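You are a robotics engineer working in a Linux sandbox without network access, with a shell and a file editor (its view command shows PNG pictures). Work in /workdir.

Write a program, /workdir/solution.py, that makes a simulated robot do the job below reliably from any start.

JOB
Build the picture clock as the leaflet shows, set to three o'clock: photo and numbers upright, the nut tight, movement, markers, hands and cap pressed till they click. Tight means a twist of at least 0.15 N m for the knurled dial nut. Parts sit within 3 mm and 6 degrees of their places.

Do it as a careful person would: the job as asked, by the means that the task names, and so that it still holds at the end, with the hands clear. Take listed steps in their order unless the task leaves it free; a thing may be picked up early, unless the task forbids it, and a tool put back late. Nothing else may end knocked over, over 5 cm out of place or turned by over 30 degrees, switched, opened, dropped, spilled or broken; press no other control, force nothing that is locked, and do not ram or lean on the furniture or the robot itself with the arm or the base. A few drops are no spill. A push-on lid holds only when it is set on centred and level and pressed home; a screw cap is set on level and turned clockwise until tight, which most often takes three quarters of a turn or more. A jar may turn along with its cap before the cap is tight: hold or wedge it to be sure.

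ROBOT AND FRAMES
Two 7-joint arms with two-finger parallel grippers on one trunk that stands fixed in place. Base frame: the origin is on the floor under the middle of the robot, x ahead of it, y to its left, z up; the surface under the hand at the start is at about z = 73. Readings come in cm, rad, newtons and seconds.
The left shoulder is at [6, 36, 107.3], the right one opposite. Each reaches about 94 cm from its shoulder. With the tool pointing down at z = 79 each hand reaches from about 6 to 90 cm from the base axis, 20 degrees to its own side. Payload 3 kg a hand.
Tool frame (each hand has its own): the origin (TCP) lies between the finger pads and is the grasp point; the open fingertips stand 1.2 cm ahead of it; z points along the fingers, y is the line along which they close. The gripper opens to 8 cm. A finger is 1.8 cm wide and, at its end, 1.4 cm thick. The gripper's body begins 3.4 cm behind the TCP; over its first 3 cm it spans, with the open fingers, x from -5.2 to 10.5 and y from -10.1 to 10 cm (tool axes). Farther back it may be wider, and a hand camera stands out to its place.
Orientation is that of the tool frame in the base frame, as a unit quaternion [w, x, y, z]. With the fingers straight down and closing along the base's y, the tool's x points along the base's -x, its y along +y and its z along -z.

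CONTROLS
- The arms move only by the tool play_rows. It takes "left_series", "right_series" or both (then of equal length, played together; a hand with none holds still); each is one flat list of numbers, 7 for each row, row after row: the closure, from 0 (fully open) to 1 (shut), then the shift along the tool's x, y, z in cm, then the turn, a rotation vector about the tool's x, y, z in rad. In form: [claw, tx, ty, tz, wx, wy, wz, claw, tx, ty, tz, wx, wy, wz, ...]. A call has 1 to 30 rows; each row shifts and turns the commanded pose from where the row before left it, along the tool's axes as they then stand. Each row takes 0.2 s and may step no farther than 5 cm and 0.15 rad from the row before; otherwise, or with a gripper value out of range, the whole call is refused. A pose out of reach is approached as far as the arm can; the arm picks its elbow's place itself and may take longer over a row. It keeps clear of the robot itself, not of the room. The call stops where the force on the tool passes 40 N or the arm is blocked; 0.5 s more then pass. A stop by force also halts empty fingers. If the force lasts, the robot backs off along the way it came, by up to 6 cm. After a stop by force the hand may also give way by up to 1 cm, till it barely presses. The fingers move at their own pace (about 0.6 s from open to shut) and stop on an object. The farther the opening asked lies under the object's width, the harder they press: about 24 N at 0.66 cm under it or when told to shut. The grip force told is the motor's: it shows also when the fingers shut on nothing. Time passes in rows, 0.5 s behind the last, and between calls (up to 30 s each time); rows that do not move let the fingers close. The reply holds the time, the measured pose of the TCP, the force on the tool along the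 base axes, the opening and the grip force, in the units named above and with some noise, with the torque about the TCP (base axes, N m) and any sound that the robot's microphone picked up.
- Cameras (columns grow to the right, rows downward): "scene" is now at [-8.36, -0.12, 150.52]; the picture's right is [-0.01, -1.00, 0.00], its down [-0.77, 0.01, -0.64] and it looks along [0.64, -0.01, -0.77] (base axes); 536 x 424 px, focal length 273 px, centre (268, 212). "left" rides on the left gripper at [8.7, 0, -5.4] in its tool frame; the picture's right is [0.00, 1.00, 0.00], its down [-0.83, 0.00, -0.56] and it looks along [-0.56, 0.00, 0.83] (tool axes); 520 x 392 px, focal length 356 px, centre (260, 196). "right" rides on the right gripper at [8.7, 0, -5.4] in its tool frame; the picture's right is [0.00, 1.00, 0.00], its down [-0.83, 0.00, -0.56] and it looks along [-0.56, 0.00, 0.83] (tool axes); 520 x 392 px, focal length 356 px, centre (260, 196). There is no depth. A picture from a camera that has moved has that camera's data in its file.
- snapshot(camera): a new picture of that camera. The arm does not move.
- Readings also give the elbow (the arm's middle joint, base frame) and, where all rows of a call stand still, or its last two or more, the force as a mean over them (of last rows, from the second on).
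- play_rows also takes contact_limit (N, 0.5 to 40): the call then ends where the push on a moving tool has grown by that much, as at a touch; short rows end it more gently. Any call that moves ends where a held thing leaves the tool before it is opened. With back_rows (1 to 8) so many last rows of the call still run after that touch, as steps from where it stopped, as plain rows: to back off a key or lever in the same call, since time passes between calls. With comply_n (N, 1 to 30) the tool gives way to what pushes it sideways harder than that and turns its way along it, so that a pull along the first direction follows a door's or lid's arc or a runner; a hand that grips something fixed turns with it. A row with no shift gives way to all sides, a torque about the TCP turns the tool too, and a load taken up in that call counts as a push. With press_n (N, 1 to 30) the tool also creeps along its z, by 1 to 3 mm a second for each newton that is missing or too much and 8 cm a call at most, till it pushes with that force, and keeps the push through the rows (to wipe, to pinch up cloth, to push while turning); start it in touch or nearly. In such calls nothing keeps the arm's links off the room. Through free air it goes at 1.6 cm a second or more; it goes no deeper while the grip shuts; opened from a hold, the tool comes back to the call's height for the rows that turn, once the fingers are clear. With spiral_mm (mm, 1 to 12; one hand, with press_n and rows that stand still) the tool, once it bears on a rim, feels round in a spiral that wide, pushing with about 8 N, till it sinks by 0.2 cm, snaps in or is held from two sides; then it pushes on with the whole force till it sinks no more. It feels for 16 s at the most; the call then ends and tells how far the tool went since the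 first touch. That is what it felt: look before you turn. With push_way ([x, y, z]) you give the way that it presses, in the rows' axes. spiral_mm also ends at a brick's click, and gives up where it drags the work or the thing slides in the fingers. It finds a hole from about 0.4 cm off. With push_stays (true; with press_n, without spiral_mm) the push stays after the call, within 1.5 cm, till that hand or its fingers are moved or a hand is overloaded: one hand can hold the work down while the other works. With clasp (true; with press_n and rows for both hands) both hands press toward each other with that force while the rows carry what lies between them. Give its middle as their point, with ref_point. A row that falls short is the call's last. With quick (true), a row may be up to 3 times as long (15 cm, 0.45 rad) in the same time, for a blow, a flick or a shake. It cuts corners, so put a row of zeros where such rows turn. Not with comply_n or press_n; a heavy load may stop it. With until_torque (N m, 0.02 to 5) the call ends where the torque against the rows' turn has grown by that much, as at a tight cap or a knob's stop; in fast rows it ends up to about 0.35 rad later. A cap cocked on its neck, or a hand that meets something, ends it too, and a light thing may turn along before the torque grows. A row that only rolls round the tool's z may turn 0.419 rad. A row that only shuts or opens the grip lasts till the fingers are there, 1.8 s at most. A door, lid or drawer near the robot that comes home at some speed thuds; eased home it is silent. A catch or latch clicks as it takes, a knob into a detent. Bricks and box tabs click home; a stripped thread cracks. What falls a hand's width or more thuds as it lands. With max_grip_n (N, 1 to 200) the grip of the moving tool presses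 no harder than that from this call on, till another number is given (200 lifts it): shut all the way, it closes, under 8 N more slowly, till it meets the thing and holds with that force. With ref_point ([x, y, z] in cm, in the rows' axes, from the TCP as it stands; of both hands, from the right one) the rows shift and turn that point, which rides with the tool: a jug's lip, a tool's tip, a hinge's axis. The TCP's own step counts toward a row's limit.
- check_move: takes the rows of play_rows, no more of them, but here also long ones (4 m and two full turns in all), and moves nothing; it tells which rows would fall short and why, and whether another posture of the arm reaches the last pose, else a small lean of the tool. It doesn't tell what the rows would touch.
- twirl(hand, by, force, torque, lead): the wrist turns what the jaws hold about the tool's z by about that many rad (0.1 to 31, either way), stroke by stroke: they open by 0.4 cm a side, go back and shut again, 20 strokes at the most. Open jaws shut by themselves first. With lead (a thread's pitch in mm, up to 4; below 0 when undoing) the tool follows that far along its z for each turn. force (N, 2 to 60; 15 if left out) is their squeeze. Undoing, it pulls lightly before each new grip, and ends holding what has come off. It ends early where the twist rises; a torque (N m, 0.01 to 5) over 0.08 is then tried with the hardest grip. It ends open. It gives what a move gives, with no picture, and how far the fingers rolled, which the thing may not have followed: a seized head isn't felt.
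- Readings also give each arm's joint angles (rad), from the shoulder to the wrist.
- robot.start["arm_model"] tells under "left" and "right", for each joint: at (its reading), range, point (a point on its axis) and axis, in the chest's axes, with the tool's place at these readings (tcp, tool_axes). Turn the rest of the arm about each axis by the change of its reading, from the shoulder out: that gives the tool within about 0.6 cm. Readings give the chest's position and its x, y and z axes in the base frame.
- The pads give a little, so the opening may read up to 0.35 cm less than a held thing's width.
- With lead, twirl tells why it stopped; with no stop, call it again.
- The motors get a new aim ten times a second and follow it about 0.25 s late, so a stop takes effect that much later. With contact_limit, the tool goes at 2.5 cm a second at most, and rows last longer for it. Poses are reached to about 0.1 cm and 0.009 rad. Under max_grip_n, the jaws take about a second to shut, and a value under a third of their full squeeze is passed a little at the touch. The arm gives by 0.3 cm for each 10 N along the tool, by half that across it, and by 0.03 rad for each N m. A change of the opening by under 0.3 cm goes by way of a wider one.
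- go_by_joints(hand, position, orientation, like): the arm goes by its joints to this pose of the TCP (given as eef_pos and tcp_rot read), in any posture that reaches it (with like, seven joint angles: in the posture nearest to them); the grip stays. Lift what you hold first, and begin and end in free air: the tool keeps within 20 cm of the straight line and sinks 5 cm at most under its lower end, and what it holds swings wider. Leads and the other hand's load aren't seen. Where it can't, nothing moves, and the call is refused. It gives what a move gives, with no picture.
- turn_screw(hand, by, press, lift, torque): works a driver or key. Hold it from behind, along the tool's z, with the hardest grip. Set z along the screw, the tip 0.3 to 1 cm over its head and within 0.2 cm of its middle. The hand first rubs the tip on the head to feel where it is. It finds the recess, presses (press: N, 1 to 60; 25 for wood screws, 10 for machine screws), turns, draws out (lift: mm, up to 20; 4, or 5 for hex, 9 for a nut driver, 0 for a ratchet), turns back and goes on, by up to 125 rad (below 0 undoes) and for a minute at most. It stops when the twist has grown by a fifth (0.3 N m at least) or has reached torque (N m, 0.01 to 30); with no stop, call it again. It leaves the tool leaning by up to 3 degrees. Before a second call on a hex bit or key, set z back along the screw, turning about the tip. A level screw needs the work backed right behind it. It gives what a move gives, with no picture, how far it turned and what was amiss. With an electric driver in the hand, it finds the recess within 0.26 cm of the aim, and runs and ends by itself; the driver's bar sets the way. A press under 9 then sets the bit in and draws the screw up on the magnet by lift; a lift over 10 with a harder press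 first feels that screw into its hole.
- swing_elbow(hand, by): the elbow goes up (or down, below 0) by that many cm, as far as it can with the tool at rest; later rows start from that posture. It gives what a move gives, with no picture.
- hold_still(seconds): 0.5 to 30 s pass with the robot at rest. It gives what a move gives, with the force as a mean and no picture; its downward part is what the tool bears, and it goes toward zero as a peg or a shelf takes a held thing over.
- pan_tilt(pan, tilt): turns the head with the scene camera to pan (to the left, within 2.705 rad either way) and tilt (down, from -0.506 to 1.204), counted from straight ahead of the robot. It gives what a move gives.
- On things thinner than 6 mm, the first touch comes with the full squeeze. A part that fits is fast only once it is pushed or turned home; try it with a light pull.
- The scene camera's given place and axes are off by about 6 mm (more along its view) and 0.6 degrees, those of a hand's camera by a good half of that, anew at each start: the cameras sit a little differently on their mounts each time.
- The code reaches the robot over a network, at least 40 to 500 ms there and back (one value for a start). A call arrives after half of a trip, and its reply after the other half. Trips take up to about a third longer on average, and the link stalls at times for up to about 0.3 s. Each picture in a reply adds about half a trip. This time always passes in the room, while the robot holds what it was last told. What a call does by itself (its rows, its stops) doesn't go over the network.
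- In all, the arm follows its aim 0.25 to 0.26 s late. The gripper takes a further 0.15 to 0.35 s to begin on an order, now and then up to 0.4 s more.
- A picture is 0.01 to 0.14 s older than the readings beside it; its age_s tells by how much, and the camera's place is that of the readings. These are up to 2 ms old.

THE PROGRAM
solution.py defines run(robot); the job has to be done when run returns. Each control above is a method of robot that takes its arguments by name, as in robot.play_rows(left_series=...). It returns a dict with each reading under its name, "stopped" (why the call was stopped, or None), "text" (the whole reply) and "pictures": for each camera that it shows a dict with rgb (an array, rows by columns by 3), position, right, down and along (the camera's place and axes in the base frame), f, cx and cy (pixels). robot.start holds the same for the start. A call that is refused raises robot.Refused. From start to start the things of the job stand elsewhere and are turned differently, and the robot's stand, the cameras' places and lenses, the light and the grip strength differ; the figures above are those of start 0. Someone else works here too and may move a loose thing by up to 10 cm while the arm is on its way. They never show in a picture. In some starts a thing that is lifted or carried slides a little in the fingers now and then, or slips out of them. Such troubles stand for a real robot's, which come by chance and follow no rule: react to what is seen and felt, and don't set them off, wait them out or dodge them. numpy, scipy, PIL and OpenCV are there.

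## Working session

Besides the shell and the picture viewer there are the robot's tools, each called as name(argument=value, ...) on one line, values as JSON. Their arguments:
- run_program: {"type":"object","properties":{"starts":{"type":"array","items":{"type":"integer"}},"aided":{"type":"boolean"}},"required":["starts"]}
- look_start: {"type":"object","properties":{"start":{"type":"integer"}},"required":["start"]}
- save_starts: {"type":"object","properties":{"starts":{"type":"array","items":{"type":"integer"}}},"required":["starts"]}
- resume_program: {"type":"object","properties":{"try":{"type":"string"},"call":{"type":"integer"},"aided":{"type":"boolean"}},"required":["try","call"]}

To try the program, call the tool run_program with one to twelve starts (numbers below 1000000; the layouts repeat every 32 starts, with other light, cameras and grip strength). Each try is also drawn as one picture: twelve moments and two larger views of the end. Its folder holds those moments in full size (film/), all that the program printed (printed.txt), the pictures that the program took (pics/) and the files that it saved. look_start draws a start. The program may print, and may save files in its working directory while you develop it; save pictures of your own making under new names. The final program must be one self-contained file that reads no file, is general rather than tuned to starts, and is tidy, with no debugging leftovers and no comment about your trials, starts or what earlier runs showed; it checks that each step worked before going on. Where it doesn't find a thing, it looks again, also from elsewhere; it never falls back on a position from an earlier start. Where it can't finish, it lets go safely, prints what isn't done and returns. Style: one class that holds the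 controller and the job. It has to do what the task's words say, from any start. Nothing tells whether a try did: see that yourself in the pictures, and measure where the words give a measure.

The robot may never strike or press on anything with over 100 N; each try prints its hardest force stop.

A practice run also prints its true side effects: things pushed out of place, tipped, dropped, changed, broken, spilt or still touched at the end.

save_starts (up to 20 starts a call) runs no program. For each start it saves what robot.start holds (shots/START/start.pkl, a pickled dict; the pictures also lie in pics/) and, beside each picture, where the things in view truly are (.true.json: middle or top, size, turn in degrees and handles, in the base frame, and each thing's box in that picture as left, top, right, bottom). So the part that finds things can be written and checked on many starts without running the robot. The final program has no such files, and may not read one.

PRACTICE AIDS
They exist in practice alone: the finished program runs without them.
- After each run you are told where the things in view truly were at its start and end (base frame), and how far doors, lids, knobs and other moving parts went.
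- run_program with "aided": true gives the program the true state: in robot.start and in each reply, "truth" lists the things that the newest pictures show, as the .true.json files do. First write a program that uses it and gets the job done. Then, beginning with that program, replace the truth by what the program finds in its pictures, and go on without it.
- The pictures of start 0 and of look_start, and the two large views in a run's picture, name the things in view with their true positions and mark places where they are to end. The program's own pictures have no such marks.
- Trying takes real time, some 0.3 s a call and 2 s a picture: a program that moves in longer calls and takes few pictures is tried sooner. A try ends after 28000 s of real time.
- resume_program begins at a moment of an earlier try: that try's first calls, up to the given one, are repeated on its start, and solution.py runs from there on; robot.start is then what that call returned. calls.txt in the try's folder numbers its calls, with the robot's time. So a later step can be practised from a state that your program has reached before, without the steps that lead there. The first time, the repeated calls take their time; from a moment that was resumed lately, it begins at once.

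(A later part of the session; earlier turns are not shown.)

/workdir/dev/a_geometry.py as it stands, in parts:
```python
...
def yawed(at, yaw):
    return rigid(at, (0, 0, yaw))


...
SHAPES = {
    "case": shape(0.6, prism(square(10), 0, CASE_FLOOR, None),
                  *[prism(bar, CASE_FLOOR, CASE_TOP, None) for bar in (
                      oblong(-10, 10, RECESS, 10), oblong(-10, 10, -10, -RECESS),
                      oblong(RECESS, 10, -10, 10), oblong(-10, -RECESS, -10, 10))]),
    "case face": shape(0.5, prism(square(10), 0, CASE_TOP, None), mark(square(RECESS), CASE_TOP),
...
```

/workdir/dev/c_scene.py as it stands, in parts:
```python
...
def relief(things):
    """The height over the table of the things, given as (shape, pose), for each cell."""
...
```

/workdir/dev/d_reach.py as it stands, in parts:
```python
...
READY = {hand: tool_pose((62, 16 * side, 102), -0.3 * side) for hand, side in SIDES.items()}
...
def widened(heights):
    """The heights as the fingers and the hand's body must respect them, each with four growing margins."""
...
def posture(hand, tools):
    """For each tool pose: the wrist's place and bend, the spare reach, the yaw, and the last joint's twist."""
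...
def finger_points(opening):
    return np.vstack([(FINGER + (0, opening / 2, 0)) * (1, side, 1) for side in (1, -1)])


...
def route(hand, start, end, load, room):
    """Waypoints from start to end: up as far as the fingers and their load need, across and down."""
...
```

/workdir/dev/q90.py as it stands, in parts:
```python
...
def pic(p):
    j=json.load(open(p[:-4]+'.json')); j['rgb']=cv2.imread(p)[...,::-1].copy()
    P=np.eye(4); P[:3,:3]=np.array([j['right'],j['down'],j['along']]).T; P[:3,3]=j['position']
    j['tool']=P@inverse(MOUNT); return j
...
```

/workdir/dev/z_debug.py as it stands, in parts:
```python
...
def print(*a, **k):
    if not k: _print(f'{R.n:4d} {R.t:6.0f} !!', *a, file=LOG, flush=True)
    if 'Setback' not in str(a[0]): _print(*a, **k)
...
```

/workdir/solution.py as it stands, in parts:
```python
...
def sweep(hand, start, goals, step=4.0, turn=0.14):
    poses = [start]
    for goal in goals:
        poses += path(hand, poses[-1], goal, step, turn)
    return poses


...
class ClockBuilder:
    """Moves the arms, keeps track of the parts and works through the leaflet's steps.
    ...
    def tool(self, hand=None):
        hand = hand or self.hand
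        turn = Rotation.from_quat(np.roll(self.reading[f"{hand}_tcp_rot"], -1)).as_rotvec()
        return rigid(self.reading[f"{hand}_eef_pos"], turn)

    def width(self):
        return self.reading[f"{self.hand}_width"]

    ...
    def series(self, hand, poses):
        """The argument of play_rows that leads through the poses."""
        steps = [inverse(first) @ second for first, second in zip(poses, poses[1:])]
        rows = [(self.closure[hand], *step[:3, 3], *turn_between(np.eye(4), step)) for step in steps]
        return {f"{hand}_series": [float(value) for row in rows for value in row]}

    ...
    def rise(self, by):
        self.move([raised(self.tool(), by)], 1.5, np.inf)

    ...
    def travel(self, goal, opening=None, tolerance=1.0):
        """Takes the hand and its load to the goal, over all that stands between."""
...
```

View /workdir/v/ends048.png

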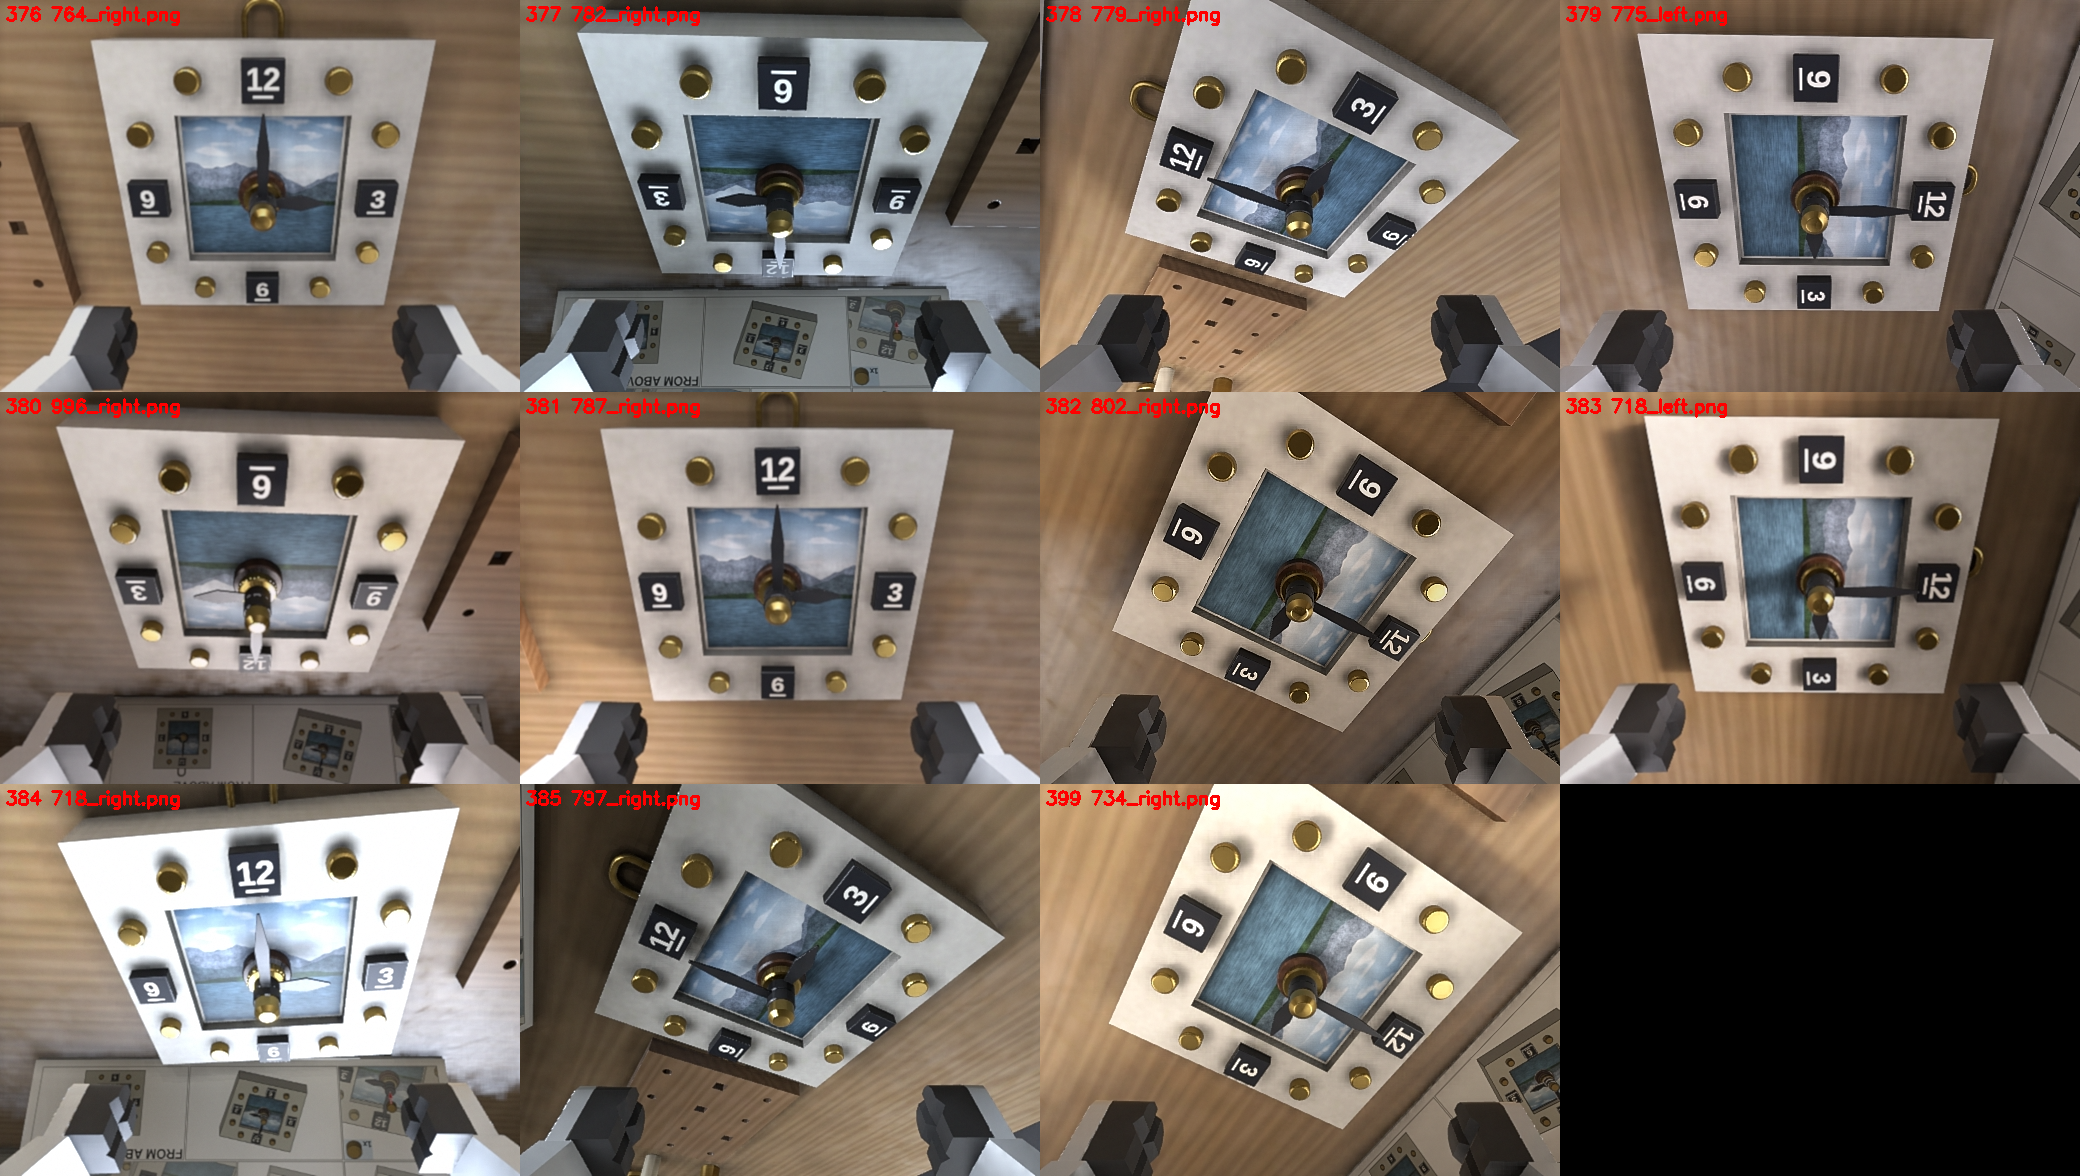

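View /workdir/v/b.png

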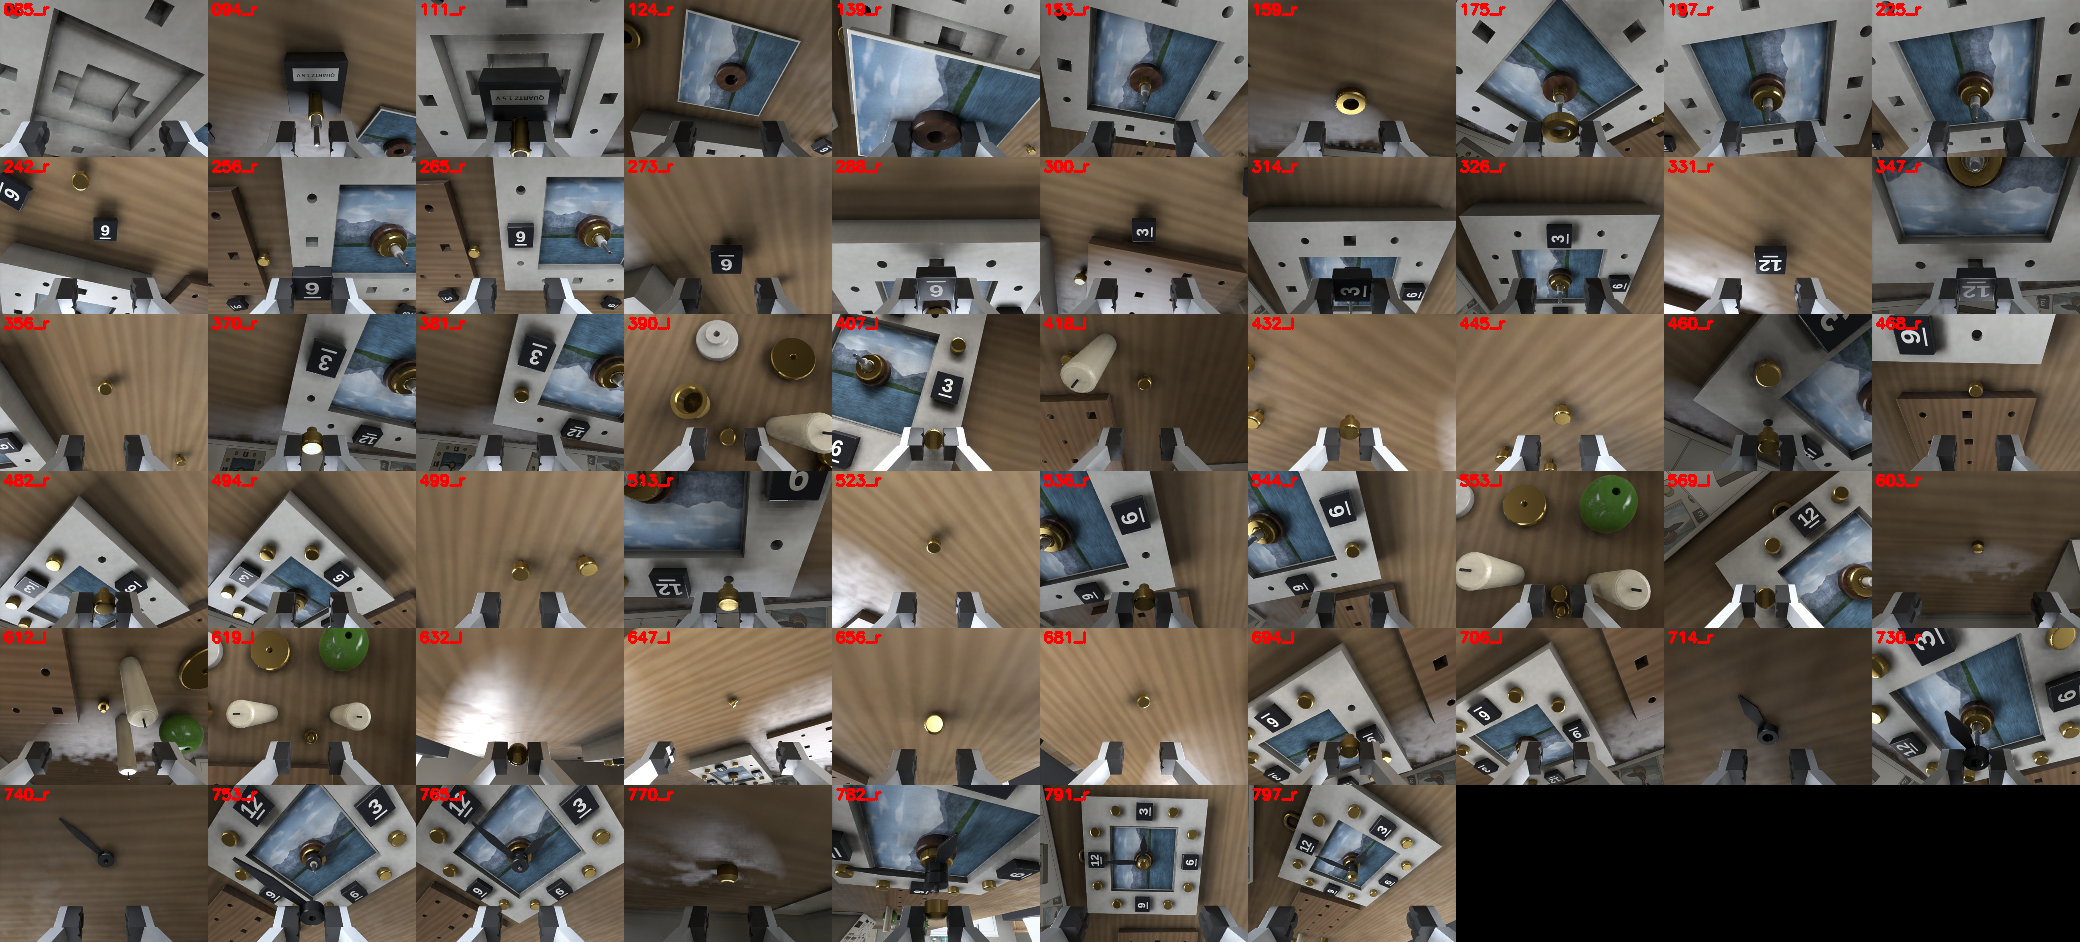

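```bash
cd /workdir; sed -n 524,556p runs/048_start385/calls.txt | tr '\n' ';'; echo; for f in runs/048_start385/pics/5[6-9]*.json; do echo $f; cat $f; echo; done; cat > /tmp/t3.py <<'E'
exec(open('/workdir/dev/q90.py').read().split("if __name__")[0])
p=sorted(glob.glob('/workdir/runs/048_start385/pics/5[6-9]*_left.png'))[-1]
t=pic(p)['tool']; a=posture('left',t[None]); print(t.round(2),a)
room=widened(relief([(SHAPES['case'],yawed((69,-13.4,73),0))]))
for w in route('left',t,READY['left'],finger_points(2.5),room): print(w[:3,3].round(1))
E
python /tmp/t3.py; grep -l "can't rise" runs/*/printed.txt
```

```text
524 955.5 s play_rows;525 957.4 s play_rows;526 960.5 s play_rows;527 961.9 s play_rows;528 963.8 s play_rows;529 964.0 s snapshot;530 966.3 s play_rows;531 967.2 s play_rows;532 968.1 s play_rows;533 969.1 s play_rows;534 970.0 s play_rows;535 971.0 s play_rows;536 971.9 s play_rows;537 972.9 s play_rows;538 973.9 s play_rows;539 974.9 s play_rows;540 975.8 s play_rows;541 976.9 s play_rows;542 977.9 s play_rows;543 978.8 s play_rows;544 979.7 s play_rows;545 980.7 s play_rows;546 981.7 s play_rows;547 982.7 s play_rows;548 983.6 s play_rows;549 984.7 s play_rows;550 985.6 s play_rows;551 986.6 s play_rows;552 991.4 s go_by_joints;553 993.8 s go_by_joints;554 994.0 s check_move;555 997.8 s play_rows;556 998.0 s snapshot;
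runs/048_start385/pics/565_left.json
{"position": [75.44, -7.01, 92.85], "right": [-0.6234, -0.7819, 0.007], "down": [-0.7671, 0.6099, -0.1986], "along": [0.1511, -0.1291, -0.98], "f": 356.2, "cx": 260.0, "cy": 196.0, "age_s": 0.049}
runs/048_start385/pics/569_left.json
{"position": [75.29, -7.14, 89.48], "right": [-0.637, -0.7709, -0.0063], "down": [-0.7548, 0.6253, -0.198], "along": [0.1565, -0.1213, -0.9802], "f": 356.2, "cx": 260.0, "cy": 196.0, "age_s": 0.053}
runs/048_start385/pics/575_left.json
{"position": [75.1, -7.3, 93.82], "right": [-0.6461, -0.7631, -0.0161], "down": [-0.7445, 0.6347, -0.2072], "along": [0.1684, -0.1218, -0.9782], "f": 356.2, "cx": 260.0, "cy": 196.0, "age_s": 0.03}
[[ 5.200e-01 -6.500e-01  5.600e-01  7.359e+01]
 [-4.600e-01 -7.600e-01 -4.600e-01 -5.810e+00]
 [ 7.200e-01 -2.000e-02 -6.900e-01  8.387e+01]
 [ 0.000e+00  0.000e+00  0.000e+00  1.000e+00]] namespace(wrist=array([[56.17001413,  5.8392892 , 92.02861748]]), bend=array([-0.20087119]), slack=array([11.4027776]), yaw=array([-3.84415498]), twist=array([-2.53537822]))
[73.6 -5.8 83.9]
[73.6 -5.8 83.9]
[ 62.  16. 102.]
[ 62.  16. 102.]
[ 62.  16. 102.]
runs/048_start385/printed.txt
```

```bash
cd /workdir; cp v/final_048.py solution.py; cat >> solution.py <<'E'


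def run(robot):
    b = ClockBuilder(robot)
    b.hand = "left"
    b.closure["left"] = 1 - b.width() / 8
    room = widened(relief([(SHAPES['case'], yawed((69, -13.4, 73), 0))]))
    b.room = lambda: room
    note = b.note

    def noisy(reply):
        print(reply["stopped"], "|", reply["text"][:700].replace("\n", " ; "))
        return note(reply)
    b.note = noisy
    print(b.reading["left_joint angles"], b.tool()[:3, 3], posture("left", b.tool()[None]).twist)
    poses = sweep("left", b.tool(), [READY["left"]], 100, 1.0)
    print(robot.check_move(**b.series("left", poses))["text"][:600])
    for _ in range(2):
        b.travel(READY["left"], tolerance=np.inf)
    b.rise(10)
    b.travel(READY["left"], tolerance=np.inf)
E
```

```text
(no output)
```

resume_program(try="048_start385", call=529)

```text
start 385: the program ran to its end; ended at 971 s after 7 calls; force stops 0; side effects: none; picture: runs/049_start385/film.png
truly, at the start (base frame, cm): square clock case middle [70.7, -13.1, 74.8], turned -91.0 degrees; lake photo dial middle [69.0, -31.5, 73.7], turned -92.0 degrees; clock movement middle [61.6, -44.7, 76.1], turned -75.0 degrees; knurled dial nut middle [79.8, -33.6, 73.4], turned 18.0 degrees; number twelve tile middle [46.9, 16.6, 73.8], turned -57.0 degrees; number three tile middle [54.7, 7.7, 73.8], turned -166.0 degrees; number six tile middle [51.4, -22.1, 73.8], turned -21.0 degrees; number nine tile middle [52.9, -12.5, 73.8], turned 106.0 degrees; round hour stud middle [64.9, 0.9, 73.8], turned 0.0 degrees; round hour stud middle [48.6, -16.1, 73.8], turned 114.0 degrees; round hour stud middle [71.1, 28.2, 73.8], turned -78.0 degrees; round hour stud middle [79.0, 25.2, 73.8], turned 4.0 degrees; round hour stud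 middle [71.5, 26.6, 73.8], turned 146.0 degrees; round hour stud middle [61.2, 27.3, 73.8], turned 54.0 degrees; short hour hand middle [73.1, -55.9, 73.4], turned 8.0 degrees; long minute hand middle [76.0, -44.0, 73.4], turned -49.0 degrees
truly, at the end (base frame, cm): square clock case middle [70.3, -13.4, 74.8], turned -92.0 degrees; lake photo dial middle [69.0, -13.4, 76.0], turned -92.0 degrees; clock movement middle [68.3, -13.4, 76.7], turned -92.0 degrees; knurled dial nut middle [69.0, -13.4, 77.1], turned 36.0 degrees; number twelve tile middle [76.8, -13.6, 76.7], turned -92.0 degrees; number three tile middle [68.8, -21.2, 76.7], turned -92.0 degrees; number six tile middle [61.2, -13.2, 76.7], turned -91.0 degrees; number nine tile middle [69.2, -5.6, 76.7], turned -91.0 degrees; round hour stud middle [61.1, -17.7, 76.7], turned -47.0 degrees; round hour stud middle [76.9, -9.1, 76.7], turned 52.0 degrees; round hour stud middle [73.3, -21.3, 76.7], turned 51.0 degrees; round hour stud middle [73.7, -5.7, 76.7], turned 146.0 degrees; round hour stud middle [61.3, -8.7, 76.7], turned -25.0 degrees; round hour stud middle [76.7, -18.1, 76.7], turned -145.0 degrees; round hour stud middle [64.3, -21.1, 76.7], turned -39.0 degrees; short hour hand middle [73.1, -55.9, 73.4], turned 8.0 degrees
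m and 0.105 rad) ; right_eef_pos: [40.01, -37.02, 108.02] ; right_tcp_rot: [-0.001, 0.0, 1.0, 0.0] ; right_contact_force: [-0.3, 0.1, -0.2] ; right_wrist_torque: [-0.02, 0.01, 0.01] ; right_width: 2.36 ; right_grasp_force: 0.1 ; right_joint angles: [-0.026, -0.667, -0.003,
None | t: 969.2 ; left_eef_pos: [71.96, -2.79, 86.74] ; left_tcp_rot: [0.036, 0.932, -0.109, 0.343] ; left_contact_force: [0.4, 0.0, 0.1] ; left_mean force: [-0.13, 0.07, -0.01] ; left_wrist_torque: [-0.01, 0.01, 0.01] ; left_width: 2.36 ; left_grasp_force: 0.1 ; left_joint angles: [0.843, 1.18, -0.588, 0.822, -2.786, -0.574, 0.305] ; left_elbow: [30.84, 15.15, 113.04] ; right_eef_pos: [40.01, -37.02, 108.02] ; right_tcp_rot: [-0.001, 0.0, 1.0, 0.0] ; right_contact_force: [-0.1, -0.3, 0.4] ; right_mean force: [-0.1, 0.4, 0.16] ; right_wrist_torque: [0.0, 0.02, -0.02] ; right_width: 2.36 ; right_grasp_force: 0.1 ; right_joint angles: [-0.026, -0.667, -0.003, 2.667, -0.002, 1.143, -0.028] ; right_elbow: [-6.87, -35.88, 137.54] ; left joi
None | t: 970.2 ; left_eef_pos: [71.99, -2.7, 87.66] ; left_tcp_rot: [0.036, 0.932, -0.109, 0.343] ; left_contact_force: [0.5, -0.7, -0.3] ; left_wrist_torque: [0.01, -0.01, -0.01] ; left_width: 2.36 ; left_grasp_force: 0.1 ; left_joint angles: [0.843, 1.164, -0.592, 0.829, -2.784, -0.585, 0.297] ; left_elbow: [30.27, 15.42, 113.55] ; left hand out of reach, approached as far as the arm can: row 1 (row 1: joint 5, 6 at its end (1 is at the shoulder); short by 0.5 cm and 0.0 rad) ; right_eef_pos: [40.01, -37.01, 108.02] ; right_tcp_rot: [-0.001, 0.0, 1.0, 0.0] ; right_contact_force: [-0.6, -1.0, -0.1] ; right_wrist_torque: [-0.03, -0.02, 0.01] ; right_width: 2.36 ; right_grasp_force: 0.1 ; right_joint angles: [-0.026, -0.667, -0.0
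None | t: 971.1 ; left_eef_pos: [71.89, -2.6, 87.78] ; left_tcp_rot: [0.036, 0.932, -0.109, 0.343] ; left_contact_force: [-0.5, 0.3, 0.1] ; left_wrist_torque: [-0.03, -0.02, 0.0] ; left_width: 2.36 ; left_grasp_force: 0.1 ; left_joint angles: [0.846, 1.15, -0.588, 0.852, -2.786, -0.576, 0.291] ; left_elbow: [30.44, 15.51, 113.95] ; left hand out of reach, approached as far as the arm can: row 1 (row 1: joint 5, 6 at its end (1 is at the shoulder); short by 0.8 cm and 0.105 rad) ; right_eef_pos: [40.01, -37.02, 108.02] ; right_tcp_rot: [-0.001, 0.001, 1.0, 0.0] ; right_contact_force: [0.1, 0.1, 0.2] ; right_wrist_torque: [0.0, 0.0, 0.01] ; right_width: 2.36 ; right_grasp_force: 0.0 ; right_joint angles: [-0.026, -0.667, -0.003, 2.
```

```bash
cd /workdir; cp solution.py v/probe.py; cp v/final_048.py solution.py; cat $(ls -dt runs/* | head -1)/printed.txt | cut -c1-900
```

```text
[0.663, 1.141, -0.476, 1.056, -1.754, -0.466, -1.215] [73.53 -5.7  84.31] [-2.53910884]
left hand would fall short: row 1, 2, 3, 4, 5 (row 1: joint 5, 6 at its end (1 is at the shoulder); short by 1.8 cm and 0.227 rad; another posture of the arm reaches the last pose)
None | t: 966.4 ; left_eef_pos: [72.11, -2.75, 86.63] ; left_tcp_rot: [0.035, 0.931, -0.119, 0.343] ; left_contact_force: [0.5, 0.3, -0.5] ; left_wrist_torque: [-0.02, 0.0, 0.01] ; left_width: 2.36 ; left_grasp_force: 0.1 ; left_joint angles: [0.831, 1.185, -0.578, 0.812, -2.789, -0.576, 0.283] ; left_elbow: [31.16, 15.43, 112.61] ; left hand out of reach, approached as far as the arm can: row 5 (row 5: joint 5, 6 at its end (1 is at the shoulder); short by 0.9 cm and 0.105 rad) ; right_eef_pos: [40.02, -37.01, 108.02] ; right_tcp_rot: [-0.001, 0.0, 1.0, 0.0] ; right_contact_force: [0.3, 0.9, 0.3] ; right_wrist_torque: [0.0, -0.02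, -0.04] ; right_width: 2.36 ; right_grasp_force: 0.2 ; right_joint angles: [-0.026, -0.667, -0.003, 
None | t: 967.4 ; left_eef_pos: [72.08, -2.79, 86.71] ; left_tcp_rot: [0.038, 0.932, -0.114, 0.343] ; left_contact_force: [0.3, -1.0, -0.4] ; left_wrist_torque: [0.01, -0.01, -0.01] ; left_width: 2.36 ; left_grasp_force: 0.1 ; left_joint angles: [0.834, 1.182, -0.579, 0.817, -2.786, -0.574, 0.293] ; left_elbow: [30.7, 15.52, 112.85] ; left hand out of reach, approached as far as the arm can: row 1 (row 1: joint 5, 6 at its end (1 is at the shoulder); short by 0.9 cm and 0.105 rad) ; right_eef_pos: [40.01, -37.02, 108.02] ; right_tcp_rot: [-0.001, 0.0, 1.0, 0.0] ; right_contact_force: [-0.6, -1.3, 0.9] ; right_wrist_torque: [-0.03, -0.01, -0.01] ; right_width: 2.36 ; right_grasp_force: 0.1 ; right_joint angles: [-0.026, -0.667, -0
None | t: 968.3 ; left_eef_pos: [71.96, -2.82, 86.76] ; left_tcp_rot: [0.037, 0.932, -0.11, 0.343] ; left_contact_force: [-0.5, 0.3, 0.2] ; left_wrist_torque: [0.01, 0.01, -0.01] ; left_width: 2.36 ; left_grasp_force: 0.0 ; left_joint angles: [0.843, 1.18, -0.588, 0.822, -2.786, -0.574, 0.304] ; left_elbow: [30.84, 15.15, 113.04] ; left hand out of reach, approached as far as the arm can: row 1 (row 1: joint 5, 6 at its end (1 is at the shoulder); short by 0.8 cm and 0.105 rad) ; right_eef_pos: [40.01, -37.02, 108.02] ; right_tcp_rot: [-0.001, 0.0, 1.0, 0.0] ; right_contact_force: [-0.3, 0.1, -0.2] ; right_wrist_torque: [-0.02, 0.01, 0.01] ; right_width: 2.36 ; right_grasp_force: 0.1 ; right_joint angles: [-0.026, -0.667, -0.003,
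None | t: 969.2 ; left_eef_pos: [71.96, -2.79, 86.74] ; left_tcp_rot: [0.036, 0.932, -0.109, 0.343] ; left_contact_force: [0.4, 0.0, 0.1] ; left_mean force: [-0.13, 0.07, -0.01] ; left_wrist_torque: [-0.01, 0.01, 0.01] ; left_width: 2.36 ; left_grasp_force: 0.1 ; left_joint angles: [0.843, 1.18, -0.588, 0.822, -2.786, -0.574, 0.305] ; left_elbow: [30.84, 15.15, 113.04] ; right_eef_pos: [40.01, -37.02, 108.02] ; right_tcp_rot: [-0.001, 0.0, 1.0, 0.0] ; right_contact_force: [-0.1, -0.3, 0.4] ; right_mean force: [-0.1, 0.4, 0.16] ; right_wrist_torque: [0.0, 0.02, -0.02] ; right_width: 2.36 ; right_grasp_force: 0.1 ; right_joint angles: [-0.026, -0.667, -0.003, 2.667, -0.002, 1.143, -0.028] ; right_elbow: [-6.87, -35.88, 137.54] ; left joi
None | t: 970.2 ; left_eef_pos: [71.99, -2.7, 87.66] ; left_tcp_rot: [0.036, 0.932, -0.109, 0.343] ; left_contact_force: [0.5, -0.7, -0.3] ; left_wrist_torque: [0.01, -0.01, -0.01] ; left_width: 2.36 ; left_grasp_force: 0.1 ; left_joint angles: [0.843, 1.164, -0.592, 0.829, -2.784, -0.585, 0.297] ; left_elbow: [30.27, 15.42, 113.55] ; left hand out of reach, approached as far as the arm can: row 1 (row 1: joint 5, 6 at its end (1 is at the shoulder); short by 0.5 cm and 0.0 rad) ; right_eef_pos: [40.01, -37.01, 108.02] ; right_tcp_rot: [-0.001, 0.0, 1.0, 0.0] ; right_contact_force: [-0.6, -1.0, -0.1] ; right_wrist_torque: [-0.03, -0.02, 0.01] ; right_width: 2.36 ; right_grasp_force: 0.1 ; right_joint angles: [-0.026, -0.667, -0.0
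None | t: 971.1 ; left_eef_pos: [71.89, -2.6, 87.78] ; left_tcp_rot: [0.036, 0.932, -0.109, 0.343] ; left_contact_force: [-0.5, 0.3, 0.1] ; left_wrist_torque: [-0.03, -0.02, 0.0] ; left_width: 2.36 ; left_grasp_force: 0.1 ; left_joint angles: [0.846, 1.15, -0.588, 0.852, -2.786, -0.576, 0.291] ; left_elbow: [30.44, 15.51, 113.95] ; left hand out of reach, approached as far as the arm can: row 1 (row 1: joint 5, 6 at its end (1 is at the shoulder); short by 0.8 cm and 0.105 rad) ; right_eef_pos: [40.01, -37.02, 108.02] ; right_tcp_rot: [-0.001, 0.001, 1.0, 0.0] ; right_contact_force: [0.1, 0.1, 0.2] ; right_wrist_torque: [0.0, 0.0, 0.01] ; right_width: 2.36 ; right_grasp_force: 0.0 ; right_joint angles: [-0.026, -0.667, -0.003, 2.
```

```bash
cd /workdir; cmp solution.py runs/048_start399/solution.py && echo "identical to the tested file"; grep -c "^class " solution.py; grep -c "^def run" solution.py; grep -nE "DBG|open\(|pickle|truth|noisy" solution.py; awk 'length>120' solution.py | wc -l; tail -3 solution.py
```

```text
identical to the tested file
1
1
0

def run(robot):
    ClockBuilder(robot).build()
```

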